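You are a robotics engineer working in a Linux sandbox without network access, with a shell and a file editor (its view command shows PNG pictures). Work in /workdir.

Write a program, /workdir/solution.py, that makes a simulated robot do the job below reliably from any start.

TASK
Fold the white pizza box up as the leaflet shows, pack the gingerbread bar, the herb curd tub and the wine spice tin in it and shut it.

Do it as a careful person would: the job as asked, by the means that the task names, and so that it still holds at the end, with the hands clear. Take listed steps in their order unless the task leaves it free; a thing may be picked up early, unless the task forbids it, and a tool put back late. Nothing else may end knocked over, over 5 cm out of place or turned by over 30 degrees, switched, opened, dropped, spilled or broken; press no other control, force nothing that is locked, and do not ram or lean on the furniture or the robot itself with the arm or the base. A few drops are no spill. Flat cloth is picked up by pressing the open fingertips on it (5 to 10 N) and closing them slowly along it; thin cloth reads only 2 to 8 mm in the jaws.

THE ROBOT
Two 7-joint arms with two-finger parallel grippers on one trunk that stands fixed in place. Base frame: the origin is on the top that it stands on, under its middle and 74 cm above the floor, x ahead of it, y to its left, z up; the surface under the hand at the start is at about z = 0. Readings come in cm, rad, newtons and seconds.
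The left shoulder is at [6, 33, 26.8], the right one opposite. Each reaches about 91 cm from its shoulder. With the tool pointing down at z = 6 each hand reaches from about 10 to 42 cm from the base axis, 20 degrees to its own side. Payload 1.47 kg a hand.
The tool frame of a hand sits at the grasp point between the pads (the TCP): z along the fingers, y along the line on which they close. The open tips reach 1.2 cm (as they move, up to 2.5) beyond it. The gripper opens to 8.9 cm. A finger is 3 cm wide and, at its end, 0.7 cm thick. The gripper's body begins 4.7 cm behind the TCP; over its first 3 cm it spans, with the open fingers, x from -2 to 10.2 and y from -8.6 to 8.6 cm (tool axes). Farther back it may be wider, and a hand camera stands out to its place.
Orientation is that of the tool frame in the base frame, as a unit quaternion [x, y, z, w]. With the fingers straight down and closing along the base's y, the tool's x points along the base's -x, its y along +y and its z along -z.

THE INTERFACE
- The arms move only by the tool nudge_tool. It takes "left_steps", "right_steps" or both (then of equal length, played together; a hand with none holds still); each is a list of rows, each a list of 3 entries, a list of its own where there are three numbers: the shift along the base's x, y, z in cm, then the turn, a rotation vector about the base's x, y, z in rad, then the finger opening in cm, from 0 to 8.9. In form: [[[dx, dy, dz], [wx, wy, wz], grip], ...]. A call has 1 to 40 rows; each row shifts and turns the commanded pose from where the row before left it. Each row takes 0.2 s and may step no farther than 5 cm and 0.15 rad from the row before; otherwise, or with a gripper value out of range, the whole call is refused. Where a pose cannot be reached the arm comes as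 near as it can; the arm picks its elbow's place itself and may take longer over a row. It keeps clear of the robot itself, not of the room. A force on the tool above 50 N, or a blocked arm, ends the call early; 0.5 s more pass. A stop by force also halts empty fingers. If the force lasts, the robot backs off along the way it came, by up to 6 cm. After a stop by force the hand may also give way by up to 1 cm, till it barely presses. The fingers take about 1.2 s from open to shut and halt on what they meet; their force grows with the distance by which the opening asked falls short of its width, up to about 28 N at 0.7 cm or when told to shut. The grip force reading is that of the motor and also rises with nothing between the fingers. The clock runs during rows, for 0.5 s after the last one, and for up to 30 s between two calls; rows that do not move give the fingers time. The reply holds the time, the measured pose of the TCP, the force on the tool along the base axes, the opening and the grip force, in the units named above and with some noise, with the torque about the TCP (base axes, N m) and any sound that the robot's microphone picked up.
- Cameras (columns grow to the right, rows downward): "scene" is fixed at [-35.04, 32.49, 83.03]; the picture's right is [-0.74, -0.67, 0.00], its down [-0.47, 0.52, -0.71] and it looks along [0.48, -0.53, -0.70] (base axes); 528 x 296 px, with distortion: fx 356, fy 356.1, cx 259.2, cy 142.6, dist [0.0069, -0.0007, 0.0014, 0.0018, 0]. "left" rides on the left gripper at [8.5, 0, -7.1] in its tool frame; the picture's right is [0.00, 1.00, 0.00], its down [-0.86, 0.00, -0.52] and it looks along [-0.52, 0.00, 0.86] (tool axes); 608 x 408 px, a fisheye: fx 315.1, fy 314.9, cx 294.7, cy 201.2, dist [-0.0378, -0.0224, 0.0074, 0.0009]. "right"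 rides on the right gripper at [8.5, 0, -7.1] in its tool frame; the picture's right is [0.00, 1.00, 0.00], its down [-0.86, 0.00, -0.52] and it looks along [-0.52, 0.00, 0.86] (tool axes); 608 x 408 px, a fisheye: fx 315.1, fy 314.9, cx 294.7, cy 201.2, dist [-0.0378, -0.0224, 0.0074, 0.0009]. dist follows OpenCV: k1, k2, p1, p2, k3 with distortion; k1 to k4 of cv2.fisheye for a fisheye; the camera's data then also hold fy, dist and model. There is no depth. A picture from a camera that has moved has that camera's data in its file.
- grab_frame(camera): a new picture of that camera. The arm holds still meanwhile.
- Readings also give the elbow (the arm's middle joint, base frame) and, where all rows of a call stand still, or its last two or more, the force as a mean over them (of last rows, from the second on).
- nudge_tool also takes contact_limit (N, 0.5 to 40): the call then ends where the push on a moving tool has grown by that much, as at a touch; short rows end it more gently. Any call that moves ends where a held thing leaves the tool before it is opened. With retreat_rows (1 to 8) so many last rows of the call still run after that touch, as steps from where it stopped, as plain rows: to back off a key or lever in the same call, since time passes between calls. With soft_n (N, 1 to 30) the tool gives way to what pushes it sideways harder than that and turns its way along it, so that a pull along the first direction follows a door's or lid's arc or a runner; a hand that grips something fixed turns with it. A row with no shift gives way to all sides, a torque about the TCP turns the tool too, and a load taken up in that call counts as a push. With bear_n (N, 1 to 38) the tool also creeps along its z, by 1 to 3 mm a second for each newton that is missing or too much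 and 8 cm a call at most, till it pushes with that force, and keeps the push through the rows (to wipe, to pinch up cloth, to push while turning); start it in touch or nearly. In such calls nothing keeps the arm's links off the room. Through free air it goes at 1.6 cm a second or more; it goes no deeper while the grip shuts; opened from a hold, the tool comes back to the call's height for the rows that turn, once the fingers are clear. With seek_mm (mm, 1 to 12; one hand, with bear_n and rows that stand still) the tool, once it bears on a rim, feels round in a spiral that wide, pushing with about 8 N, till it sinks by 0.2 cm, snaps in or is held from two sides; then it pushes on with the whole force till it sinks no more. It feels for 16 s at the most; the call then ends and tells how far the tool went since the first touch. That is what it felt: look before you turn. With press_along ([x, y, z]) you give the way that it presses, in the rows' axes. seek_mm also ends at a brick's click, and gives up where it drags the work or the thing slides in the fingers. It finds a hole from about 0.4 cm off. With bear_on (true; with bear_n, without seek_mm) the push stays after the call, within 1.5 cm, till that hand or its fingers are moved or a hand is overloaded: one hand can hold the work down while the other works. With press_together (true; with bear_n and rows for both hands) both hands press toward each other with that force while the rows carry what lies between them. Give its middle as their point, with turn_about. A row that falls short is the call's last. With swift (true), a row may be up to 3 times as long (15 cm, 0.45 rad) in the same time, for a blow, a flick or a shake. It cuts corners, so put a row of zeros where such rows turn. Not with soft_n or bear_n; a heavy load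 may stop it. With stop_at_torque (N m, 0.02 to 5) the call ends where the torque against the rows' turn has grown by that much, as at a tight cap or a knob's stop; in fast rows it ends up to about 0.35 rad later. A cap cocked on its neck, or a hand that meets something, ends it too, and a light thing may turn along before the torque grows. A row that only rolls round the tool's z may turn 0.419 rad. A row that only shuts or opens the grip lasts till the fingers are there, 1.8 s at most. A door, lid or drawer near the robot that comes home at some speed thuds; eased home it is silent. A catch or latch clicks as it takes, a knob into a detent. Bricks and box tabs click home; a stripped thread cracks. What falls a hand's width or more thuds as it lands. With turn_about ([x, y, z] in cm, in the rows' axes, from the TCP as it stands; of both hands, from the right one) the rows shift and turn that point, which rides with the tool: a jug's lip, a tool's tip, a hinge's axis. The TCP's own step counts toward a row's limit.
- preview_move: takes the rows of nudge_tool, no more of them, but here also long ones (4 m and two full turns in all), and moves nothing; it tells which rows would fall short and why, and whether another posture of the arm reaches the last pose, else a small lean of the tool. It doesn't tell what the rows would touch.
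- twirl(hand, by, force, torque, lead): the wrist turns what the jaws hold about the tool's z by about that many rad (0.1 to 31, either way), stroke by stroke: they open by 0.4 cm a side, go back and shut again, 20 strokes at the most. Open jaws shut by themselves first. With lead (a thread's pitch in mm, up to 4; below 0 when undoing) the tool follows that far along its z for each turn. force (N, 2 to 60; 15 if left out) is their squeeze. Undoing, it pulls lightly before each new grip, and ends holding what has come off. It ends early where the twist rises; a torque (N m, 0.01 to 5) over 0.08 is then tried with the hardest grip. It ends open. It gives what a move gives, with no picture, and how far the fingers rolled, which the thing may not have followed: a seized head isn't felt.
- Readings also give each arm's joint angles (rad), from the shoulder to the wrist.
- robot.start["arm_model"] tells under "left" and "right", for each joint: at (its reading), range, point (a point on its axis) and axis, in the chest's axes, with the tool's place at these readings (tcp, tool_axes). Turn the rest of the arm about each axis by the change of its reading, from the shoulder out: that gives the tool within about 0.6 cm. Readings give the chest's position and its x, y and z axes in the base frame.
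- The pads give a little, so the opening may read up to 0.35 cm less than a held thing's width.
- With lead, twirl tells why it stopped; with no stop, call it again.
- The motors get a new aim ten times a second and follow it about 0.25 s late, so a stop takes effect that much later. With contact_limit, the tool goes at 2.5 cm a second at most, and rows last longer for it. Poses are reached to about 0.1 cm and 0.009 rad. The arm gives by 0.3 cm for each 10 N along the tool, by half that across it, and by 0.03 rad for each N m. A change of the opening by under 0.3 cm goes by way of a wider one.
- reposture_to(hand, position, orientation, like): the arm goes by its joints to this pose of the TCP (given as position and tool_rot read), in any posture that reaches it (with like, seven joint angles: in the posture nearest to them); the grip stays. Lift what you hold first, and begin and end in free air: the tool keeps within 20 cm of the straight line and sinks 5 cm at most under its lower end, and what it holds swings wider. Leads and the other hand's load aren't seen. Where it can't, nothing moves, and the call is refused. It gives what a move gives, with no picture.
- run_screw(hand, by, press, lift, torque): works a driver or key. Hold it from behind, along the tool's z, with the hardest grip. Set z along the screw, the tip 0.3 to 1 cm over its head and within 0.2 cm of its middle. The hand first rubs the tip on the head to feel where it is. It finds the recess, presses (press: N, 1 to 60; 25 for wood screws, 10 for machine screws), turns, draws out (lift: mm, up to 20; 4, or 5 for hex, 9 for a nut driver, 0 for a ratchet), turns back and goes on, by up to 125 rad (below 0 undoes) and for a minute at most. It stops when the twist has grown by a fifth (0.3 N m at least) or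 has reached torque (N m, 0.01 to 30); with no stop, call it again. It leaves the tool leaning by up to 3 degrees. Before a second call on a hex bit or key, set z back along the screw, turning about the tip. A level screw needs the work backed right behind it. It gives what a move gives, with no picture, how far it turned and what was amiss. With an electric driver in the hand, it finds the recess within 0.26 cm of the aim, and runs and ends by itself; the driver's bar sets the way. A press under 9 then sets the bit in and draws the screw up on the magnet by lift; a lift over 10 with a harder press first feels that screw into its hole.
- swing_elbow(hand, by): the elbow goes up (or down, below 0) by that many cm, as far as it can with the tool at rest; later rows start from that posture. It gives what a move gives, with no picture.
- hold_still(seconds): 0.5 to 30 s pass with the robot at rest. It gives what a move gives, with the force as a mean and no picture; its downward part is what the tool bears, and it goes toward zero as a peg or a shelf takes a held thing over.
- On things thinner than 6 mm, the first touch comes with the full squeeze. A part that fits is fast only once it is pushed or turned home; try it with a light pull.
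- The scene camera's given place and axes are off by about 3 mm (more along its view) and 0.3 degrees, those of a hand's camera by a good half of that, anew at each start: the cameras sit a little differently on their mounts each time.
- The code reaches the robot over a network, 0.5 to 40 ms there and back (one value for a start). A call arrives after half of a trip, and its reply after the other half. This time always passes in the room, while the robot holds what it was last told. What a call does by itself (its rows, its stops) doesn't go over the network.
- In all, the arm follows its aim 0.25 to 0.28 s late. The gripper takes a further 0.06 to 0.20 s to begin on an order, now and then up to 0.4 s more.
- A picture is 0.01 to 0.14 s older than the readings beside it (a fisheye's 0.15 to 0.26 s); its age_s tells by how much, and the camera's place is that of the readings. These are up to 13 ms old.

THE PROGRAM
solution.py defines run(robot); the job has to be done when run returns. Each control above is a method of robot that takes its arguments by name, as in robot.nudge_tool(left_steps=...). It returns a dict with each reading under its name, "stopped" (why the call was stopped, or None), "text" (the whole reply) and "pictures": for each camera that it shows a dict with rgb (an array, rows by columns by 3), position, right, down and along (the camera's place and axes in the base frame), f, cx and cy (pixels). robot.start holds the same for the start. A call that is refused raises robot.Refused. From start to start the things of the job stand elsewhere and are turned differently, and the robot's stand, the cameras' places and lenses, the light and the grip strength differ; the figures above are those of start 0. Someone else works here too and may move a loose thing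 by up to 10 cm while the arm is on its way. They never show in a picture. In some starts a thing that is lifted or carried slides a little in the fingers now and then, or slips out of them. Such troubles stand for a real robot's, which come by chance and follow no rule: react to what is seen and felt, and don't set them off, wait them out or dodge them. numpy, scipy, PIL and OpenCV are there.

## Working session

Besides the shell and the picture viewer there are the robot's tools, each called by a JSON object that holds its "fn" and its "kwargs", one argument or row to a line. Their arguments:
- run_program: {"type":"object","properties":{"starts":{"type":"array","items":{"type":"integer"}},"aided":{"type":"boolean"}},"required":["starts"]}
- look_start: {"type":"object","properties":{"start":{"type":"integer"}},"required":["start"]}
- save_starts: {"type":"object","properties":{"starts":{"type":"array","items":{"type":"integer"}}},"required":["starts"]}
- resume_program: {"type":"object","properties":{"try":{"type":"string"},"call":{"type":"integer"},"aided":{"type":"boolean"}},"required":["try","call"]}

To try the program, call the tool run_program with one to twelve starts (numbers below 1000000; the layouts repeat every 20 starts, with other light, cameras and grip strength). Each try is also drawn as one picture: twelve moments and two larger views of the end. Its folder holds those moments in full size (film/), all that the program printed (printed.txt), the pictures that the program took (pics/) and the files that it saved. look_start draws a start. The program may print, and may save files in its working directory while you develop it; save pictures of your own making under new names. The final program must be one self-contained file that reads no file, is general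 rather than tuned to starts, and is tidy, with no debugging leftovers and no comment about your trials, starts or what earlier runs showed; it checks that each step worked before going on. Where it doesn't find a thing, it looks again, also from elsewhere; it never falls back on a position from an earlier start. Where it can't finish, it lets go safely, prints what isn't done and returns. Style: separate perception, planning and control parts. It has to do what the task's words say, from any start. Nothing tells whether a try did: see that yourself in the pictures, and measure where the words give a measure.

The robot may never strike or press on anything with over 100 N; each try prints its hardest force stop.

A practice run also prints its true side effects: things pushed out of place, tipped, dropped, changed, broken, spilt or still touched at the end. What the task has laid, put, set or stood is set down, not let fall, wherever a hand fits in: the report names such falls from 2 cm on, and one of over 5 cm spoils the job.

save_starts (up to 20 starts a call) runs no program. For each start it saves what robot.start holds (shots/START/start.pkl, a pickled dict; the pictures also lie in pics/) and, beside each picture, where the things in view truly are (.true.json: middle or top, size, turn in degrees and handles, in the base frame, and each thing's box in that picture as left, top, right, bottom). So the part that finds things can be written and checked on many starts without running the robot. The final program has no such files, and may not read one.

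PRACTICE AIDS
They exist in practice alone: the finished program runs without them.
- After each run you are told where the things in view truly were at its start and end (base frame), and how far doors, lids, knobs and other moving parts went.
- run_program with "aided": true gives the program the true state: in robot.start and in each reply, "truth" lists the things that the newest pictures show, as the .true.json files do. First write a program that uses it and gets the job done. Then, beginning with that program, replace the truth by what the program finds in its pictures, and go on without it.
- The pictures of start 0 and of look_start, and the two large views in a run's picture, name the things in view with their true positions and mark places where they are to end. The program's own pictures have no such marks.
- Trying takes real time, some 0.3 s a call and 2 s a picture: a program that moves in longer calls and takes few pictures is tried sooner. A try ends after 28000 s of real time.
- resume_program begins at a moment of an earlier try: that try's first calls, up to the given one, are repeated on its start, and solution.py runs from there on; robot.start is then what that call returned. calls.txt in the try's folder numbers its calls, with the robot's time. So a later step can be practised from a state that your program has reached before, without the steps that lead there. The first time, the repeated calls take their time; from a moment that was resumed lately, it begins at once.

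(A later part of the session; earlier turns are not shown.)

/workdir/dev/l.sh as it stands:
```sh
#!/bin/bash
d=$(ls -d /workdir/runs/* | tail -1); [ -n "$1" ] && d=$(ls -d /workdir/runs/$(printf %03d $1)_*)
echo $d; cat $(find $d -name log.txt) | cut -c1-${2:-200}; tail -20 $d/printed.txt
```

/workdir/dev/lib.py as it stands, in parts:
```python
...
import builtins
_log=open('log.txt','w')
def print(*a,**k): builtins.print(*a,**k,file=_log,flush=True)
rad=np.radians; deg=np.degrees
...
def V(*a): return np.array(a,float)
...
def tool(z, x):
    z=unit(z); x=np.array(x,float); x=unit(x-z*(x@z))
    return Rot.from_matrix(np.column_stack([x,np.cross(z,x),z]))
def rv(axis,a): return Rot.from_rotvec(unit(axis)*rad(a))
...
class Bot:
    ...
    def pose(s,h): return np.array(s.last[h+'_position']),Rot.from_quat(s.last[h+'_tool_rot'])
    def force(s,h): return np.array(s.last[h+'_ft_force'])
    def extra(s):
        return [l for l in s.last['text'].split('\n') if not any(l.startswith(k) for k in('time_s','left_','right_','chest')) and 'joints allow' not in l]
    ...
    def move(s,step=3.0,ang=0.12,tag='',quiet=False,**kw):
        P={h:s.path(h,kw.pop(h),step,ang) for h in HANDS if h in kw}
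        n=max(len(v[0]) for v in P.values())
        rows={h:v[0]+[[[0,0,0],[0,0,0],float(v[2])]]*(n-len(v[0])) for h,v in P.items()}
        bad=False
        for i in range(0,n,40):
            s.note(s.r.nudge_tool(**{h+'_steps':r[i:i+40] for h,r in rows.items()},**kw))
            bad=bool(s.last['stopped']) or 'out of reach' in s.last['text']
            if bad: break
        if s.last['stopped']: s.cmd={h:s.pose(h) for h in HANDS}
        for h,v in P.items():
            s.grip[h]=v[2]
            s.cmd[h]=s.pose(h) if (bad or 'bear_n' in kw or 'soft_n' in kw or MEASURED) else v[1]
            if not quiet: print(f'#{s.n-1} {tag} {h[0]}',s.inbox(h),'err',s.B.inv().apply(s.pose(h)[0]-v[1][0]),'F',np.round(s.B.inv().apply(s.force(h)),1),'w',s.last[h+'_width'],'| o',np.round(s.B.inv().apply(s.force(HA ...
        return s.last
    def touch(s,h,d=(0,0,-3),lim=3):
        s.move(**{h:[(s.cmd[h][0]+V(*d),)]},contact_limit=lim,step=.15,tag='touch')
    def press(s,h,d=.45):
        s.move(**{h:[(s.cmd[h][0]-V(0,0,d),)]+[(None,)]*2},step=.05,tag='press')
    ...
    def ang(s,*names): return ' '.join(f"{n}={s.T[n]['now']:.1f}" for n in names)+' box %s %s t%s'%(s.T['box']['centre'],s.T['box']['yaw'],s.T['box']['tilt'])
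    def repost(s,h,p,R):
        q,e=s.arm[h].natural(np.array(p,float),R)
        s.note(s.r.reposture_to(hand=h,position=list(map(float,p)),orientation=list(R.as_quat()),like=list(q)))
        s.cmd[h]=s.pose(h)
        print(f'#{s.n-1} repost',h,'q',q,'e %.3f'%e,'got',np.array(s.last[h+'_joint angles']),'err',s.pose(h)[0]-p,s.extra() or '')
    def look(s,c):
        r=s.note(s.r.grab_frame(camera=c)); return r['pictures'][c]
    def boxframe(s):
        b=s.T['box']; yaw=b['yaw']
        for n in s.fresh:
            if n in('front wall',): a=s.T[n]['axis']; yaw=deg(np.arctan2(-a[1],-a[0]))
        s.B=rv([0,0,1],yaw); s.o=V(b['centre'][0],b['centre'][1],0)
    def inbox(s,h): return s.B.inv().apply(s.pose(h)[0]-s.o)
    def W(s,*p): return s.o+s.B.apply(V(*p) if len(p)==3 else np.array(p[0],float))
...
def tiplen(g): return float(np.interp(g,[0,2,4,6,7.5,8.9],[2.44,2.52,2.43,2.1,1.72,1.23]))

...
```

{"fn": "run_program", "kwargs": {
  "starts": [6],
  "aided": true
}}

```text
start 6: the program ran to its end; ended at 42 s after 26 calls; force stops 1, the hardest at 76 N; side effects: none; picture: runs/011_start6/film.png
truly, at the start (base frame, cm): white pizza box middle [21.2, 4.0, 0.2], turned -175.0 degrees; gingerbread bar middle [21.7, -33.9, 1.0], turned -2.0 degrees; white pizza box inside top [21.2, 3.8, 0.3], turned -175.0 degrees; herb curd tub middle [23.3, 29.7, 1.3], turned 98.0 degrees; wine spice tin middle [29.3, 38.3, 1.1], turned -86.0 degrees; leaflet middle [49.1, -4.3, 13.3], turned -91.0 degrees; white pizza box left back ear middle [32.7, -6.0, 0.2], turned to 0.0 degrees (shut 90.0, open 0.0); white pizza box left side middle [31.7, 4.9, 0.2], turned to 0.0 degrees (shut 90.0, open 0.0); white pizza box left lid wing middle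 [32.7, -17.0, 0.2], turned to 0.0 degrees (shut 90.0, open 0.0); white pizza box back wall middle [22.2, -7.1, 0.2], turned to -0.0 degrees (shut 90.0, open 0.0); white pizza box left front ear middle [30.7, 16.1, 0.2], turned to -0.0 degrees (shut 90.0, open 0.0); white pizza box lid middle [23.2, -17.6, 0.2], turned to 0.0 degrees (shut 90.0, open 0.0); white pizza box front wall middle [20.2, 15.0, 0.2], turned to -0.0 degrees (shut 90.0, open 0.0); white pizza box right back ear middle [11.7, -8.0, 0.2], turned to 0.0 degrees (shut 90.0, open 0.0); white pizza box wall top middle [19.9, 17.7, 0.2], turned to -0.0 degrees (shut 90.0, open 0.0); white pizza box lid flap middle [24.1, -27.6, 0.2], turned to 0.0 degrees (shut 90.0, open 0.0)
truly, at the end (base frame, cm): white pizza box middle [20.7, 3.8, 0.2], turned -174.0 degrees; gingerbread bar middle [21.7, -33.9, 1.0], turned -2.0 degrees; white pizza box inside top [20.7, 3.6, 0.3], turned -174.0 degrees; wine spice tin middle [29.3, 38.3, 1.1], turned -86.0 degrees; white pizza box left side middle [31.2, 4.8, 0.2], turned to -0.0 degrees (shut 90.0, open 0.0); white pizza box front wall middle [19.6, 14.8, 0.2], turned to 0.1 degrees (shut 90.0, open 0.0); white pizza box right side middle [10.2, 2.7, 0.2], turned to 0.1 degrees (shut 90.0, open 0.0); white pizza box left back ear middle [32.2, -6.2, 0.2], turned to 0.0 degrees (shut 90.0, open 0.0); white pizza box wall top middle [19.3, 17.5, 0.2], turned to -0.0 degrees (shut 90.0, open 0.0); white pizza box right front ear middle [9.1, 13.9, 0.2], turned to 0.0 degrees (shut 90.0, open 0.0); white pizza box back wall middle [21.7, -7.3, 0.2], turned to -0.0 degrees (shut 90.0, open 0.0); white pizza box inner wall middle [19.1, 20.2, 0.2], turned to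 -0.0 degrees (shut 90.0, open 0.0); white pizza box left front ear middle [30.1, 16.0, 0.2], turned to 0.0 degrees (shut 90.0, open 0.0); white pizza box right back ear middle [11.2, -8.2, 0.2], turned to 0.1 degrees (shut 90.0, open 0.0); leaflet middle [49.1, -4.3, 13.3], turned -91.0 degrees; white pizza box left lid wing middle [32.3, -17.1, 0.2], turned to 0.0 degrees (shut 90.0, open 0.0)
truly, parts that move: white pizza box left back ear turns from 90 (shut) to 0 (open) degrees: 0 at the start, 0 to 0 on the way, 0 at the end; white pizza box left side turns from 90 (shut) to 0 (open) degrees: 0 at the start, 0 to 0 on the way, -0 at the end; white pizza box left lid wing turns from 90 (shut) to 0 (open) degrees: 0 at the start, 0 to 0 on the way, 0 at the end; white pizza box back wall turns from 90 (shut) to 0 (open) degrees: -0 at the start, -0 to 0.1 on the way, -0 at the end; white pizza box left front ear turns from 90 (shut) to 0 (open) degrees: -0 at the start, -0 to -0 on the way, 0 at the end; white pizza box lid turns from 90 (shut) to 0 (open) degrees: 0 at the start, 0 to 0 on the way, 0 at the end; white pizza box front wall turns from 90 (shut) to 0 (open) degrees: -0 at the start, -0 to 0.1 on the way, 0.1 at the end; white pizza box right back ear turns from 90 (shut) to 0 (open) degrees: 0 at the start, 0 to 0.1 on the way, 0.1 at the end
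```

```bash
cd /workdir; dev/l.sh | cut -c1-130 | tail -n +12 | sed 's/err \[[^]]*\]//; s/  */ /g'
```

```text
#8 press l [ 2.91 -2.86 2.98] F [1.5 1.7 3.8] w 0.0 | o [ 0. -0. 2.] STOP ['stopped in row 7 (left hand)
#9 r [-9.77 3. 2.22] F [0.6 0.6 0.8] w 6.99 | o [-0. 0. -0.] 
left side=0.0 box [21.3, 3.9, 0.2] -175.0 t0
#10 r [-9.64 3.03 2.23] F [0.3 0.2 0. ] w 6.99 | o [-0. 0. -0.] 
left side=0.0 box [21.3, 3.9, 0.2] -175.0 t0
#11 r [-9.53 3.03 2.21] F [-0.9 0.2 0.3] w 6.99 | o [ 0. 1. -0.] 
left side=0.0 box [21.1, 3.8, 0.2] -175.0 t0
#12 r [-9.41 3.05 2.23] F [-0.3 0.1 0. ] w 6.99 | o [-0. 0. 0.] 
left side=-0.0 box [21.0, 3.8, 0.2] -175.0 t0
#13 r [-9.33 3.04 2.21] F [ 0.2 -0.2 -0.1] w 6.99 | o [-0. -0. 0.] 
left side=-0.0 box [20.9, 3.8, 0.2] -175.0 t0
#14 r [-9.24 3.06 2.23] F [-0. -0.2 -0.4] w 6.99 | o [0. 0. 1.] 
left side=-0.0 box [20.8, 3.8, 0.2] -175.0 t0
#15 r [-9.1 3.05 2.23] F [ 0.4 -0.2 0.4] w 6.99 | o [ 1. 0. -0.] 
left side=-0.0 box [20.7, 3.8, 0.2] -174.0 t0
#16 3 r [-9.07 2.98 2.56] F [-0.8 0.3 -0.6] w 6.99 | o [-0. -0. 0.] 
left side=-0.0 box [20.7, 3.8, 0.2] -174.0 t0
#17 6 r [-9.04 2.97 2.78] F [ 0.2 -0.2 -0.1] w 6.99 | o [ 1. 0. -0.] 
left side=-0.0 box [20.7, 3.8, 0.2] -174.0 t0
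#18 10 r [-9.07 2.97 3.09] F [0.2 0.9 0. ] w 6.99 | o [-0. 1. 0.] 
left side=-0.0 box [20.7, 3.8, 0.2] -174.0 t0
#19 15 r [-8.88 2.9 3.57] F [ 1.2 0.4 -0.2] w 6.99 | o [-0. -0. 0.] 
left side=-0.0 box [20.7, 3.8, 0.2] -174.0 t0
#20 20 r [-8.77 3.01 3.93] F [-0.7 0.1 1. ] w 6.99 | o [0. 0. 1.] 
left side=-0.0 box [20.7, 3.8, 0.2] -174.0 t0
#21 30 r [-8.45 3.01 4.72] F [-0.4 0.1 -0.3] w 6.99 | o [-0. 0. 0.] 
left side=-0.0 box [20.7, 3.8, 0.2] -174.0 t0
#22 40 r [-7.95 2.96 5.26] F [-0.6 -1.2 0.9] w 6.99 | o [-1. 1. 0.] 
left side=-0.0 box [20.7, 3.8, 0.2] -174.0 t0
#24 r [-9.44 3.09 5.24] F [0.1 1. 1. ] w 6.99 | o [-0. 1. 1.] 
BW=-0 FW=0 IW=-0 LBE=0 LFE=0 LS=-0 RBE=0 RFE=0 RS=0 WT=-0 box [20.7, 3.8, 0.2] -174.0 t0
#25 r [-9.43 3.1 5.23] F [-0.7 -0.2 0. ] w 6.99 | o [ 0. -1. 1.] 
BW=-0 FW=0 IW=-0 LBE=0 LFE=0 LS=-0 RBE=0 RFE=0 RS=0 WT=-0 box [20.7, 3.8, 0.2] -174.0 t0
BW=-0 FW=0 IW=-0 LBE=0 LFE=0 LS=-0 RBE=0 RFE=0 RS=0 WT=-0 box [20.7, 3.8, 0.2] -174.0 t0
```

```bash
cd /workdir; python3 - <<'E'
s=open('dev/lib.py').read()
s=s.replace("""        s.n+=1
""","""        s.n+=1
        _all.write('#%d\\n%s\\n'%(s.n-1,r['text'])); _all.flush()
""")
s=s.replace("_log=open('log.txt','w')","_log=open('log.txt','w'); _all=open('all.txt','w')")
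s=s.replace("""s.inbox(h),'err',s.B.inv().apply(s.pose(h)[0]-v[1][0]),'F',""","""s.inbox(h),'e%.2f'%np.linalg.norm(s.pose(h)[0]-v[1][0]),'F',""")
open('dev/lib.py','w').write(s)
E
cat dev/lib.py - > solution.py <<'E'
def run(robot):
    b=Bot(robot); b.boxframe()
    b.move(right=[(b.W(-5,25,28),None,0)],left=[(b.W(-5,-20,28),None,0)])
    for h,P,R in (('left',(3,-3),tool([0,0.3,-1],[0,-1,0])),('left',(3,-3),tool([0,0,-1],[0,-1,0])),('left',(-3,0),tool([0,0.3,-1],[0,-1,0])),('right',(0,3),tool([0,-0.3,-1],[0,1,0])),('right',(0,3),tool([0,0,-1],[0,1,0]))):
        if h=='right' and b.inbox('left')[2]<20: b.move(left=[(b.W(-8,-20,28),None,0)])
        b.repost(h,b.W(*P,12),b.B*R)
        b.move(**{h:[(b.W(*P,3.6),)]})
        b.touch(h)
        for k in range(6):
            b.move(**{h:[(b.cmd[h][0]-V(0,0,.1),)]+[(None,)]*3},step=.05)
            print('     ',np.array(b.last[h+'_joint angles']))
            if b.last['stopped']: print(b.last['stopped']); break
        b.move(**{h:[(b.W(*P,12),)]})
E
```

```text
(no output)
```

{"fn": "run_program", "kwargs": {
  "starts": [6],
  "aided": true
}}

```text
start 6: the program ran to its end; ended at 83 s after 48 calls; force stops 1, the hardest at 55 N; side effects: none; picture: runs/012_start6/film.png
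truly, at the start (base frame, cm): white pizza box middle [21.2, 4.0, 0.2], turned -175.0 degrees; gingerbread bar middle [21.7, -33.9, 1.0], turned -2.0 degrees; white pizza box inside top [21.2, 3.8, 0.3], turned -175.0 degrees; herb curd tub middle [23.3, 29.7, 1.3], turned 98.0 degrees; wine spice tin middle [29.3, 38.3, 1.1], turned -86.0 degrees; leaflet middle [49.1, -4.3, 13.3], turned -91.0 degrees; white pizza box left back ear middle [32.7, -6.0, 0.2], turned to 0.0 degrees (shut 90.0, open 0.0); white pizza box left side middle [31.7, 4.9, 0.2], turned to 0.0 degrees (shut 90.0, open 0.0); white pizza box left lid wing middle [32.7, -17.0, 0.2], turned to 0.0 degrees (shut 90.0, open 0.0); white pizza box back wall middle [22.2, -7.1, 0.2], turned to -0.0 degrees (shut 90.0, open 0.0); white pizza box left front ear middle [30.7, 16.1, 0.2], turned to -0.0 degrees (shut 90.0, open 0.0); white pizza box lid middle [23.2, -17.6, 0.2], turned to 0.0 degrees (shut 90.0, open 0.0); white pizza box front wall middle [20.2, 15.0, 0.2], turned to -0.0 degrees (shut 90.0, open 0.0); white pizza box right back ear middle [11.7, -8.0, 0.2], turned to 0.0 degrees (shut 90.0, open 0.0); white pizza box wall top middle [19.9, 17.7, 0.2], turned to -0.0 degrees (shut 90.0, open 0.0); white pizza box lid flap middle [24.1, -27.6, 0.2], turned to 0.0 degrees (shut 90.0, open 0.0)
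truly, at the end (base frame, cm): white pizza box middle [21.4, 3.7, 0.2], turned -175.0 degrees; gingerbread bar middle [21.7, -33.9, 1.0], turned -2.0 degrees; white pizza box inside top [21.4, 3.6, 0.3], turned -175.0 degrees; herb curd tub middle [23.3, 29.7, 1.3], turned 98.0 degrees; wine spice tin middle [29.3, 38.3, 1.1], turned -86.0 degrees; white pizza box back wall middle [22.4, -7.3, 0.2], turned to 0.0 degrees (shut 90.0, open 0.0); white pizza box right side middle [10.9, 2.8, 0.2], turned to 0.1 degrees (shut 90.0, open 0.0); white pizza box left side middle [31.9, 4.7, 0.2], turned to 0.1 degrees (shut 90.0, open 0.0); white pizza box right back ear middle [11.9, -8.2, 0.2], turned to 0.1 degrees (shut 90.0, open 0.0); white pizza box left back ear middle [32.9, -6.3, 0.2], turned to 0.1 degrees (shut 90.0, open 0.0); white pizza box front wall middle [20.4, 14.8, 0.2], turned to 0.0 degrees (shut 90.0, open 0.0); white pizza box wall top middle [20.1, 17.5, 0.2], turned to -0.0 degrees (shut 90.0, open 0.0); white pizza box right front ear middle [9.9, 14.0, 0.2], turned to 0.0 degrees (shut 90.0, open 0.0); white pizza box left front ear middle [30.9, 15.9, 0.2], turned to 0.0 degrees (shut 90.0, open 0.0); white pizza box lid middle [23.4, -17.8, 0.2], turned to -0.0 degrees (shut 90.0, open 0.0); white pizza box inner wall middle [19.9, 20.2, 0.2], turned to -0.0 degrees (shut 90.0, open 0.0)
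truly, parts that move: white pizza box left back ear turns from 90 (shut) to 0 (open) degrees: 0 at the start, 0 to 0.1 on the way, 0.1 at the end; white pizza box left side turns from 90 (shut) to 0 (open) degrees: 0 at the start, 0 to 0.1 on the way, 0.1 at the end; white pizza box left lid wing turns from 90 (shut) to 0 (open) degrees: 0 at the start, 0 to 0 on the way, 0 at the end; white pizza box back wall turns from 90 (shut) to 0 (open) degrees: -0 at the start, -0 to 0.1 on the way, 0 at the end; white pizza box left front ear turns from 90 (shut) to 0 (open) degrees: -0 at the start, -0 to -0 on the way, 0 at the end; white pizza box lid turns from 90 (shut) to 0 (open) degrees: 0 at the start, -0.1 to 0 on the way, -0 at the end; white pizza box front wall turns from 90 (shut) to 0 (open) degrees: -0 at the start, -0 to -0 on the way, 0 at the end; white pizza box right back ear turns from 90 (shut) to 0 (open) degrees: 0 at the start, 0 to 0.1 on the way, 0.1 at the end
```

```bash
cd /workdir; dev/l.sh "" 400| tail -n +4 | sed 's/w 0.0 | o \[[^]]*\]//; s/  */ /g' | awk '/^ \[/{printf "%s\n",$0;next}{printf "%s%s",$0,(/repost|touch|stopped/?"\n":" ")}'
```

```text
#2 repost left q [ 1.13 -0.69 -0.03 3.05 0.18 0.51 2.62] e 0.000 got [ 1.1 -0.69 0.01 3.05 0.23 0.51 2.58] err [-0.02 -0.01 0. ] 
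#3 l [ 2.94 -3. 3.75] e0.16 F [-0.3 0.5 0.3]  #4 touch l [ 2.94 -3.02 3.05] e2.45 F [-0.7 -0.5 1.9] STOP 
#5 l [ 2.91 -2.88 3.02] e0.15 F [ 1.4 -5.6 13.9]   [ 1.75 -0.2 -0.54 3.07 0.56 -0.04 2.31]
#6 l [ 2.87 -2.82 2.99] e0.25 F [ 2.2 -5.9 12.4] STOP ['stopped in row 5 (left hand): the force on the tool passed its limit at 55 N (the readings are from after the stop); the commanded']
 [ 1.67 -0.19 -0.46 3.06 0.55 -0.01 2.32]
stopped in row 5 (left hand): the force on the tool passed its limit at 55 N (the readings are from after the stop); the commanded pose is now the measured one
#7 l [ 3.08 -3.14 12.12] e0.20 F [-0.5 -0.6 -0.7]  #8 repost left q [ 1.14 -0.47 0. 2.82 -0. 0.79 2.8 ] e 0.000 got [ 1.13 -0.47 0.01 2.82 0.01 0.79 2.79] err [0.04 0.07 0.04] ['stops so far: 1, the hardest at 55 N']
#9 l [ 3.02 -3.03 3.48] e0.13 F [-0.1 0.3 -1.1]  #10 touch l [ 3.03 -2.96 2.73] e2.13 F [ 0.1 -0.6 -0.2] STOP 
#11 l [ 3.02 -2.95 2.72] e0.09 F [-0.5 -0.3 3.7]   [ 1.1 -0.12 0.05 2.89 0.02 0.38 2.79]
#12 l [ 3.02 -2.95 2.72] e0.19 F [0.8 0. 2.4]   [ 1.1 -0.12 0.05 2.89 0.02 0.38 2.79]
#13 l [ 3.02 -2.95 2.71] e0.28 F [ 0.6 -1.4 5. ]   [ 1.1 -0.12 0.05 2.89 0.02 0.38 2.79]
#14 l [ 3.02 -2.94 2.71] e0.38 F [-0.1 -2.7 8.6]   [ 1.1 -0.12 0.05 2.89 0.02 0.38 2.79]
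#15 l [ 3.02 -2.94 2.7 ] e0.47 F [ 2.2 -4.4 11.3]   [ 1.1 -0.12 0.05 2.89 0.02 0.38 2.79]
#16 l [ 3.01 -2.93 2.7 ] e0.57 F [ 0.2 -4.1 13. ]   [ 1.1 -0.12 0.05 2.89 0.02 0.38 2.79]
#17 l [ 3.02 -3.07 12.03] e0.08 F [-0.8 0.3 -0.5]  #18 repost left q [ 1. -0.41 -0.04 2.87 0.3 0.45 2.37] e 0.000 got [ 0.97 -0.41 0. 2.87 0.33 0.45 2.35] err [-0.01 0.03 -0.04] ['stops so far: 1, the hardest at 55 N']
#19 l [-2.91 -0.05 3.67] e0.13 F [-0.2 0.2 0. ]  #20 touch l [-2.99 -0.01 3.05] e2.45 F [ 0.8 -0.1 1.4] STOP 
#21 l [-3.02 0.05 3.04] e0.11 F [ 0.7 -2.6 7.2]   [ 1.31 -0.01 -0.18 2.82 1.05 0.11 1.75]
#22 l [-3.02 0.05 3.04] e0.20 F [ 0.3 -0.8 6.4]   [ 1.31 -0.01 -0.18 2.82 1.06 0.11 1.75]
#23 l [-3.02 0.05 3.01] e0.27 F [ 2.2 -3.2 16.8]   [ 1.31 -0.01 -0.18 2.82 1.07 0.11 1.74]
#24 l [-3.03 0.06 3. ] e0.36 F [ 3.6 -4.5 21. ]   [ 1.31 -0.01 -0.18 2.82 1.07 0.11 1.74]
#25 l [-3.03 0.07 2.99] e0.45 F [ 1.9 -7.8 29.7]   [ 1.31 -0.01 -0.18 2.82 1.06 0.11 1.75]
#26 l [-3.04 0.07 2.99] e0.55 F [ 5.6 -9.5 30.5]   [ 1.31 -0.01 -0.18 2.82 1.06 0.11 1.75]
#27 l [-2.87 0.12 12.14] e0.22 F [-0.8 -1. -0.1]  #28 l [ -8.11 -19.89 27.99] e0.15 F [-1.2 0.3 0.6]  #29 repost right q [ 1.14 -0.28 -0.03 2.76 0.34 0.44 2.29] e 0.000 got [ 1.07 -0.28 0.04 2.75 0.39 0.44 2.25] err [ 0.01 -0.03 -0.01] ['stops so far: 1, the hardest at 55 N']
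#30 r [0.15 2.92 3.55] e0.18 F [ 0.6 -0.4 -0.3] w 0.01 | o [0. 0. 0.]  #31 touch r [0.01 3. 3.05] e2.45 F [0. 0. 0.2] w 0.01 | o [-1. -0. -0.] STOP 
#32 r [0.03 3. 3.05] e0.10 F [0. 0.2 0.9] w 0.01 | o [-0. -0. 1.]   [1.19 0.07 0.04 2.72 0.95 0.15 1.78]
#33 r [-0.02 2.97 3.03] e0.18 F [1.1 1.5 6.5] w 0.01 | o [-1. -0. -0.]   [1.19 0.07 0.04 2.72 0.95 0.15 1.77]
#34 r [-0.02 2.97 3.03] e0.28 F [0.5 1.5 7.3] w 0.01 | o [-0. -0. -0.]   [1.19 0.07 0.04 2.72 0.95 0.15 1.77]
#35 r [-0.03 2.97 3.01] e0.36 F [ 3.3 2.8 11. ] w 0.01 | o [ 0. -0. 0.]   [1.19 0.07 0.04 2.72 0.95 0.15 1.77]
#36 r [-0.03 2.97 3. ] e0.45 F [ 3.2 4.3 14. ] w 0.01 | o [-1. 1. 0.]   [1.19 0.07 0.04 2.72 0.95 0.15 1.77]
#37 r [-0.03 2.97 3. ] e0.55 F [ 2.7 4.5 15.9] w 0.01 | o [ 1. -1. 0.]   [1.19 0.07 0.04 2.72 0.95 0.15 1.77]
#38 r [-0.05 3.07 12.03] e0.09 F [-0.1 0.7 0.5] w 0.01 | o [0. 0. 0.]  #39 repost right q [ 1.14 -0.15 -0. 2.54 0. 0.75 2.63] e 0.000 got [ 1.09 -0.15 0.05 2.54 0.01 0.75 2.62] err [-0.01 0.03 -0.01] ['stops so far: 1, the hardest at 55 N']
#40 r [0.15 2.89 3.65] e0.19 F [-0. 0.8 1.4] w 0.01 | o [-0. 1. 1.]  #41 touch r [0.01 3.03 2.73] e2.13 F [0.4 0.3 1.7] w 0.01 | o [1. 2. 0.] STOP 
#42 r [0.01 3.02 2.72] e0.09 F [0.3 1.4 1.4] w 0.01 | o [0. 0. 1.]   [ 1.07 0.11 0.07 2.6 -0.02 0.43 2.64]
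#43 r [0.01 3.02 2.72] e0.19 F [0. 0. 4.] w 0.01 | o [ 0. -0. -0.]   [ 1.07 0.11 0.07 2.6 -0.02 0.43 2.64]
#44 r [0.01 3.01 2.71] e0.28 F [2.2 2.4 7.2] w 0.01 | o [-0. -0. -0.]   [ 1.07 0.11 0.07 2.6 -0.02 0.43 2.64]
#45 r [-0. 3. 2.7] e0.37 F [ 1.2 3.5 10.9] w 0.01 | o [ 0. 1. -0.]   [ 1.07 0.11 0.07 2.6 -0.02 0.43 2.64]
#46 r [-0. 2.99 2.7 ] e0.47 F [ 2. 3.8 10.2] w 0.01 | o [ 1. 0. -0.]   [ 1.07 0.11 0.07 2.6 -0.02 0.43 2.64]
#47 r [-0.01 2.98 2.71] e0.58 F [ 4.1 4.1 14.4] w 0.01 | o [ 0. 0. -1.]   [ 1.07 0.11 0.07 2.6 -0.02 0.43 2.64]
#48 r [ 0.13 3.04 12.04] e0.14 F [ 0.8 0.6 -0.5] w 0.01 | o [ 0. -0. -0.]  
```

```bash
cd /workdir
cat dev/lib.py - > solution.py <<'E'
def run(robot):
    b=Bot(robot); b.boxframe()
    g=7.0
    Rr=b.B*rv([0,1,0],-5)*tool([0,0,-1],[0,1,0])
    side=np.sign(Rr.apply([0,1,0])@b.B.apply([-1,0,0]))
    off=Rr.apply([0,side*g/2,tiplen(g)])
    def F(x,z): return (b.W(x,4,z)-off,Rr,g)
    b.move(right=[(b.W(-5,15,28),None,g)],left=[(b.W(-5,-20,28),None,0)],quiet=True)
    b.repost('right',b.W(-10,6,15),Rr)
    b.repost('left',b.W(0,-7,15),b.B*tool([0,0,-1],[0,-1,0]))
    b.move(left=[(b.W(0,-6,3.6),)],right=[F(-13.5,1)])
    b.look('left')
    b.touch('right')
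    z0=b.pose('right')[0][2]+off[2]; print('z0',z0)
    b.touch('left'); b.press('left',.6)
    for x in (-13.1,-12.9,-12.8,-12.7,-12.6,-12.5,-12.4):
        b.move(right=[F(x,z0)]+[(None,)]*2,step=.1); print(b.ang('left side'))
        if b.B.inv().apply(b.force('right'))[0]<-5: break
    r=4.85
    for a in (5,10,20,30,40):
        b.move(right=[F(x+4.85-r*np.cos(rad(a)),z0+r*np.sin(rad(a)))]+[(None,)]*2,step=.2,tag=a)
        print(b.ang('left side'))
    b.look('left')
    b.move(right=[(b.cmd['right'][0]+b.B.apply([-1.5,0,0]),)]+[(None,)]*2)
    print(b.ang('left side'))
    b.move(right=[(None,)]*20)
    print(b.ang('left side'))
E
```

```text
(no output)
```

{"fn": "run_program", "kwargs": {
  "starts": [6],
  "aided": true
}}

```text
start 6: the program ran to its end; ended at 43 s after 22 calls; force stops 0; side effects: pbox is still touched; picture: runs/013_start6/film.png
truly, at the start (base frame, cm): white pizza box middle [21.2, 4.0, 0.2], turned -175.0 degrees; gingerbread bar middle [21.7, -33.9, 1.0], turned -2.0 degrees; white pizza box inside top [21.2, 3.8, 0.3], turned -175.0 degrees; herb curd tub middle [23.3, 29.7, 1.3], turned 98.0 degrees; wine spice tin middle [29.3, 38.3, 1.1], turned -86.0 degrees; leaflet middle [49.1, -4.3, 13.3], turned -91.0 degrees; white pizza box left back ear middle [32.7, -6.0, 0.2], turned to 0.0 degrees (shut 90.0, open 0.0); white pizza box left side middle [31.7, 4.9, 0.2], turned to 0.0 degrees (shut 90.0, open 0.0); white pizza box left lid wing middle [32.7, -17.0, 0.2], turned to 0.0 degrees (shut 90.0, open 0.0); white pizza box back wall middle [22.2, -7.1, 0.2], turned to -0.0 degrees (shut 90.0, open 0.0); white pizza box left front ear middle [30.7, 16.1, 0.2], turned to -0.0 degrees (shut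 90.0, open 0.0); white pizza box lid middle [23.2, -17.6, 0.2], turned to 0.0 degrees (shut 90.0, open 0.0); white pizza box front wall middle [20.2, 15.0, 0.2], turned to -0.0 degrees (shut 90.0, open 0.0); white pizza box right back ear middle [11.7, -8.0, 0.2], turned to 0.0 degrees (shut 90.0, open 0.0); white pizza box wall top middle [19.9, 17.7, 0.2], turned to -0.0 degrees (shut 90.0, open 0.0); white pizza box lid flap middle [24.1, -27.6, 0.2], turned to 0.0 degrees (shut 90.0, open 0.0)
truly, at the end (base frame, cm): white pizza box middle [21.2, 3.8, 0.2], turned -175.0 degrees; gingerbread bar middle [21.7, -33.9, 1.0], turned -2.0 degrees; white pizza box inside top [21.2, 3.6, 0.3], turned -175.0 degrees; herb curd tub middle [23.3, 29.7, 1.3], turned 98.0 degrees; white pizza box front wall middle [20.3, 14.8, 0.2], turned to 0.0 degrees (shut 90.0, open 0.0); white pizza box left side middle [31.7, 4.6, 0.2], turned to 0.0 degrees (shut 90.0, open 0.0); white pizza box wall top middle [20.0, 17.5, 0.2], turned to -0.0 degrees (shut 90.0, open 0.0); white pizza box left back ear middle [32.6, -6.4, 0.2], turned to 0.0 degrees (shut 90.0, open 0.0); white pizza box inner wall middle [19.8, 20.2, 0.2], turned to -0.0 degrees (shut 90.0, open 0.0); white pizza box left front ear middle [30.8, 15.8, 0.2], turned to 0.0 degrees (shut 90.0, open 0.0); white pizza box right front ear middle [9.7, 14.1, 0.2], turned to 0.0 degrees (shut 90.0, open 0.0); white pizza box right side middle [10.6, 2.9, 0.2], turned to 0.0 degrees (shut 90.0, open 0.0); white pizza box back wall middle [22.1, -7.3, 0.2], turned to 0.0 degrees (shut 90.0, open 0.0); leaflet middle [49.1, -4.3, 13.3], turned -91.0 degrees; white pizza box left lid wing middle [32.5, -17.3, 0.2], turned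 to 0.0 degrees (shut 90.0, open 0.0); white pizza box right back ear middle [11.5, -8.1, 0.2], turned to 0.0 degrees (shut 90.0, open 0.0)
truly, parts that move: white pizza box left back ear turns from 90 (shut) to 0 (open) degrees: 0 at the start, 0 to 0 on the way, 0 at the end; white pizza box left side turns from 90 (shut) to 0 (open) degrees: 0 at the start, 0 to 10.5 on the way, 0 at the end; white pizza box left lid wing turns from 90 (shut) to 0 (open) degrees: 0 at the start, 0 to 0 on the way, 0 at the end; white pizza box back wall turns from 90 (shut) to 0 (open) degrees: -0 at the start, -0 to -0 on the way, 0 at the end; white pizza box left front ear turns from 90 (shut) to 0 (open) degrees: -0 at the start, -0 to -0 on the way, 0 at the end; white pizza box lid turns from 90 (shut) to 0 (open) degrees: 0 at the start, 0 to 0 on the way, 0 at the end; white pizza box front wall turns from 90 (shut) to 0 (open) degrees: -0 at the start, -0 to -0 on the way, 0 at the end; white pizza box right back ear turns from 90 (shut) to 0 (open) degrees: 0 at the start, 0 to 0 on the way, 0 at the end
```

```bash
cd /workdir; sed -i "s/cut -c1-\${2:-200}/cut -c1-\${2:-200} | sed 's\/  *\/ \/g; s\/\\\\[ \/[\/g'/" dev/l.sh; dev/l.sh | tail -n +4
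```

```text
#4 l [-0.07 -5.97 3.83] e0.24 F [0.3 -0.5 0.2] w 0.0 | o [-0. 0. -0.] 
#4 r [-10.19 4.05 3.18] e0.06 F [-0.5 0.4 -0.4] w 6.99 | o [0. -1. 0.] 
#6 touch r [-10.18 4. 2.23] e2.09 F [0.5 -0. 1.9] w 6.99 | o [-1. 1. 1.] STOP 
z0 0.08531535790710576
#7 touch l [-0.04 -5.97 2.74] e1.89 F [-0.8 -0.1 0.8] w 0.0 | o [0. 1. -0.] STOP 
#8 press l [-0.1 -5.86 2.69] e0.56 F [3.2 -7.1 18.2] w 0.0 | o [-0. 1. -0.] 
#9 r [-9.83 3.94 2.25] e0.08 F [-0.2 0.7 0.1] w 6.99 | o [4. -5. 18.] 
left side=0.0 box [21.2, 3.9, 0.2] -175.0 t0
#10 r [-9.61 3.97 2.24] e0.05 F [-1.2 0.2 0.5] w 6.99 | o [3. -6. 17.] 
left side=0.2 box [21.2, 3.9, 0.2] -175.0 t0
#11 r [-9.57 3.99 2.26] e0.10 F [-2.7 -1. -1. ] w 7.03 | o [2. -5. 20.] 
left side=0.5 box [21.2, 3.9, 0.2] -175.0 t0
#12 r [-9.55 4.01 2.29] e0.18 F [-4.7 -0.3 -1.3] w 7.03 | o [1. -6. 20.] 
left side=0.9 box [21.2, 3.9, 0.2] -175.0 t0
#13 r [-9.53 4.05 2.32] e0.27 F [-4.1 0.3 -0.9] w 7.08 | o [3. -6. 21.] 
left side=1.3 box [21.2, 3.8, 0.2] -175.0 t0
#14 r [-9.46 4.06 2.3 ] e0.30 F [-5.1 2. -0.2] w 7.08 | o [0. -5. 20.] 
left side=1.4 box [21.2, 3.8, 0.2] -175.0 t0
#15 5 r [-9.41 4.11 2.63] e0.28 F [-6.3 1.2 -1.6] w 7.08 | o [1. -5. 19.] 
left side=5.2 box [21.2, 3.8, 0.2] -175.0 t0
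#16 10 r [-9.28 4.12 3.1 ] e0.22 F [-6. 2.1 -2. ] w 7.08 | o [3. -4. 20.] 
left side=10.5 box [21.1, 3.8, 0.2] -175.0 t0
#17 20 r [-8.8 3.95 3.88] e0.09 F [0.3 0.2 -0.6] w 7.01 | o [2. -5. 21.] 
left side=0.0 box [21.1, 3.8, 0.2] -175.0 t0
#18 30 r [-8.47 3.98 4.68] e0.06 F [-0.1 -0.1 -1.2] w 7.01 | o [2. -3. 18.] 
left side=0.0 box [21.1, 3.8, 0.2] -175.0 t0
#19 40 r [-8.04 3.95 5.37] e0.06 F [-0.5 -1. 0.7] w 7.01 | o [2. -3. 19.] 
left side=0.0 box [21.1, 3.8, 0.2] -175.0 t0
#21 r [-9.45 4.02 5.37] e0.10 F [0.1 0.3 -0.3] w 7.01 | o [2. -4. 18.] 
left side=0.0 box [21.1, 3.8, 0.2] -175.0 t0
#22 r [-9.44 4.02 5.36] e0.11 F [0.6 0.6 1.2] w 7.01 | o [2. -4. 21.] 
left side=0.0 box [21.2, 3.8, 0.2] -175.0 t0
```

```bash
cd /workdir; cat dev/lib.py - > solution.py <<'E'
def run(robot):
    b=Bot(robot); b.boxframe()
    b.move(right=[(b.W(-5,15,28),None,5)],left=[(b.W(-5,-20,28),None,6)],quiet=True)
    b.repost('right',b.W(-10,3,15),b.B*tool([0,0,-1],[0,1,0]))
    b.repost('left',b.W(5.5,-2,15),b.B*tool([0,0,-1],[1,0,0]))
    b.move(left=[(b.W(5.5,-2,3.2),None,6)])
    b.look('right')
    for g,tilt,roll,N in ((6,4,0,12),(6,4,15,12),(6,15,0,12),(6,4,0,20)):
        b.boxframe()
        Rr=b.B*rv([0,1,0],-tilt)*rv([1,0,0],roll)*tool([0,0,-1],[0,1,0])
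        side=np.sign(Rr.apply([0,1,0])@b.B.apply([-1,0,0]))
        off=Rr.apply([0,side*g/2,tiplen(g)])
        def F(x,z): return (b.W(x,0,z)-off,Rr,g)
        b.move(right=[F(-13.7,3),F(-13.7,1)],quiet=True)
        b.touch('right')
        z0=b.pose('right')[0][2]+off[2]; print('VAR',g,tilt,roll,N,'z0 %.2f'%z0)
        b.move(left=[(b.cmd['left'][0]+V(0,0,.3),)],quiet=True)
        b.touch('left'); b.press('left',.8)
        for x in np.arange(-13,-11.9,.15):
            b.move(right=[F(x,z0-.03)]+[(None,)],step=.1,quiet=True)
            f=b.B.inv().apply(b.force('right'))
            if f[0]<-N: break
        print('x',x,f,b.inbox('right'),b.ang('left side'))
        r=4.85
        for a in (5,10,15,20,25,30,40,50,60):
            b.move(right=[F(x+4.85-r*np.cos(rad(a)),z0+r*np.sin(rad(a)))]+[(None,)]*2,step=.3,quiet=True)
            f=b.B.inv().apply(b.force('right')); th=rad(b.T['left side']['now'])
            print(a,'N %.1f T %.1f'%(-f[0]*np.cos(th)+f[2]*np.sin(th),-f[0]*np.sin(th)-f[2]*np.cos(th)),b.inbox('right'),b.ang('left side'),b.extra() or '')
            if deg(th)<a-10: break
        b.move(right=[(b.cmd['right'][0]+b.B.apply([-2.5,0,0]),)]+[(None,)]*2,step=.5,quiet=True)
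        print('released',b.ang('left side'))
        b.move(right=[(None,)]*20,quiet=True)
        print(b.ang('left side'))
        if b.T['left side']['now']>1: break
E
```

```text
(no output)
```

{"fn": "run_program", "kwargs": {
  "starts": [6],
  "aided": true
}}

```text
start 6: the program ran to its end; ended at 50 s after 25 calls; force stops 0; side effects: pbox is still touched; picture: runs/014_start6/film.png
truly, at the start (base frame, cm): white pizza box middle [21.2, 4.0, 0.2], turned -175.0 degrees; gingerbread bar middle [21.7, -33.9, 1.0], turned -2.0 degrees; white pizza box inside top [21.2, 3.8, 0.3], turned -175.0 degrees; herb curd tub middle [23.3, 29.7, 1.3], turned 98.0 degrees; wine spice tin middle [29.3, 38.3, 1.1], turned -86.0 degrees; leaflet middle [49.1, -4.3, 13.3], turned -91.0 degrees; white pizza box left back ear middle [32.7, -6.0, 0.2], turned to 0.0 degrees (shut 90.0, open 0.0); white pizza box left side middle [31.7, 4.9, 0.2], turned to 0.0 degrees (shut 90.0, open 0.0); white pizza box left lid wing middle [32.7, -17.0, 0.2], turned to 0.0 degrees (shut 90.0, open 0.0); white pizza box back wall middle [22.2, -7.1, 0.2], turned to -0.0 degrees (shut 90.0, open 0.0); white pizza box left front ear middle [30.7, 16.1, 0.2], turned to -0.0 degrees (shut 90.0, open 0.0); white pizza box lid middle [23.2, -17.6, 0.2], turned to 0.0 degrees (shut 90.0, open 0.0); white pizza box front wall middle [20.2, 15.0, 0.2], turned to -0.0 degrees (shut 90.0, open 0.0); white pizza box right back ear middle [11.7, -8.0, 0.2], turned to 0.0 degrees (shut 90.0, open 0.0); white pizza box wall top middle [19.9, 17.7, 0.2], turned to -0.0 degrees (shut 90.0, open 0.0); white pizza box lid flap middle [24.1, -27.6, 0.2], turned to 0.0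 degrees (shut 90.0, open 0.0)
truly, at the end (base frame, cm): white pizza box middle [21.1, 3.8, 0.2], turned -175.0 degrees; gingerbread bar middle [21.7, -33.9, 1.0], turned -2.0 degrees; white pizza box inside top [21.1, 3.6, 0.3], turned -175.0 degrees; herb curd tub middle [23.3, 29.7, 1.3], turned 98.0 degrees; wine spice tin middle [29.3, 38.3, 1.1], turned -86.0 degrees; white pizza box left side middle [31.6, 4.7, 0.4], turned to 5.3 degrees (shut 90.0, open 0.0); white pizza box right side middle [10.6, 2.9, 0.2], turned to 0.1 degrees (shut 90.0, open 0.0); white pizza box front wall middle [20.2, 14.9, 0.2], turned to 0.0 degrees (shut 90.0, open 0.0); white pizza box right front ear middle [9.6, 14.1, 0.2], turned to 0.0 degrees (shut 90.0, open 0.0); white pizza box left front ear middle [30.7, 15.9, 0.4], turned to -0.0 degrees (shut 90.0, open 0.0); white pizza box left back ear middle [32.5, -6.3, 0.4], turned to 0.0 degrees (shut 90.0, open 0.0); white pizza box wall top middle [19.9, 17.6, 0.2], turned to -0.0 degrees (shut 90.0, open 0.0); white pizza box right back ear middle [11.5, -8.1, 0.2], turned to 0.0 degrees (shut 90.0, open 0.0); white pizza box back wall middle [22.0, -7.2, 0.2], turned to 0.0 degrees (shut 90.0, open 0.0); white pizza box inner wall middle [19.7, 20.3, 0.2], turned to -0.0 degrees (shut 90.0, open 0.0); leaflet middle [49.1, -4.3, 13.3], turned -91.0 degrees
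truly, parts that move: white pizza box left back ear turns from 90 (shut) to 0 (open) degrees: 0 at the start, 0 to 0 on the way, 0 at the end; white pizza box left side turns from 90 (shut) to 0 (open) degrees: 0 at the start, 0 to 22.1 on the way, 5.3 at the end; white pizza box left lid wing turns from 90 (shut) to 0 (open) degrees: 0 at the start, 0 to 0 on the way, 0 at the end; white pizza box back wall turns from 90 (shut) to 0 (open) degrees: -0 at the start, -0 to -0 on the way, 0 at the end; white pizza box left front ear turns from 90 (shut) to 0 (open) degrees: -0 at the start, -0 to -0 on the way, -0 at the end; white pizza box lid turns from 90 (shut) to 0 (open) degrees: 0 at the start, 0 to 0 on the way, 0 at the end; white pizza box front wall turns from 90 (shut) to 0 (open) degrees: -0 at the start, -0 to -0 on the way, 0 at the end; white pizza box right back ear turns from 90 (shut) to 0 (open) degrees: 0 at the start, 0 to 0 on the way, 0 at the end
```

```bash
cd /workdir; dev/l.sh | tail -n +4 | grep -v touch
```

```text
#4 l [5.43 -1.81 3.44] e0.31 F [-0.2 0. -0.1] w 5.98 | o [-0. 1. -0.] 
VAR 6 4 0 12 z0 0.06
#10 press l [5.41 -1.68 2.29] e0.70 F [2.7 -4.8 22.2] w 6.23 | o [-1. -1. 0.] 
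x -11.949999999999998 [-10.59 0.55 -0.2 ] [-9.86 0.12 2.58] left side=3.5 box [21.2, 3.9, 0.2] -175.0 t0
5 N 11.4 T 2.6 [-9.76 0.16 2.91] left side=7.7 box [21.1, 3.9, 0.2] -175.0 t0 
10 N 9.1 T 4.0 [-9.66 0.18 3.37] left side=13.0 box [21.1, 3.8, 0.2] -175.0 t0 
15 N 10.1 T 4.6 [-9.56 0.2 3.77] left side=17.8 box [21.1, 3.8, 0.2] -175.0 t0 
20 N 8.0 T 4.6 [-9.44 0.21 4.09] left side=22.1 box [21.1, 3.8, 0.2] -175.0 t0 
25 N 0.0 T -0.4 [-8.73 0.02 4.45] left side=5.3 box [21.1, 3.8, 0.2] -175.0 t0 
released left side=5.3 box [21.1, 3.8, 0.2] -175.0 t0
left side=5.3 box [21.1, 3.8, 0.2] -175.0 t0
```

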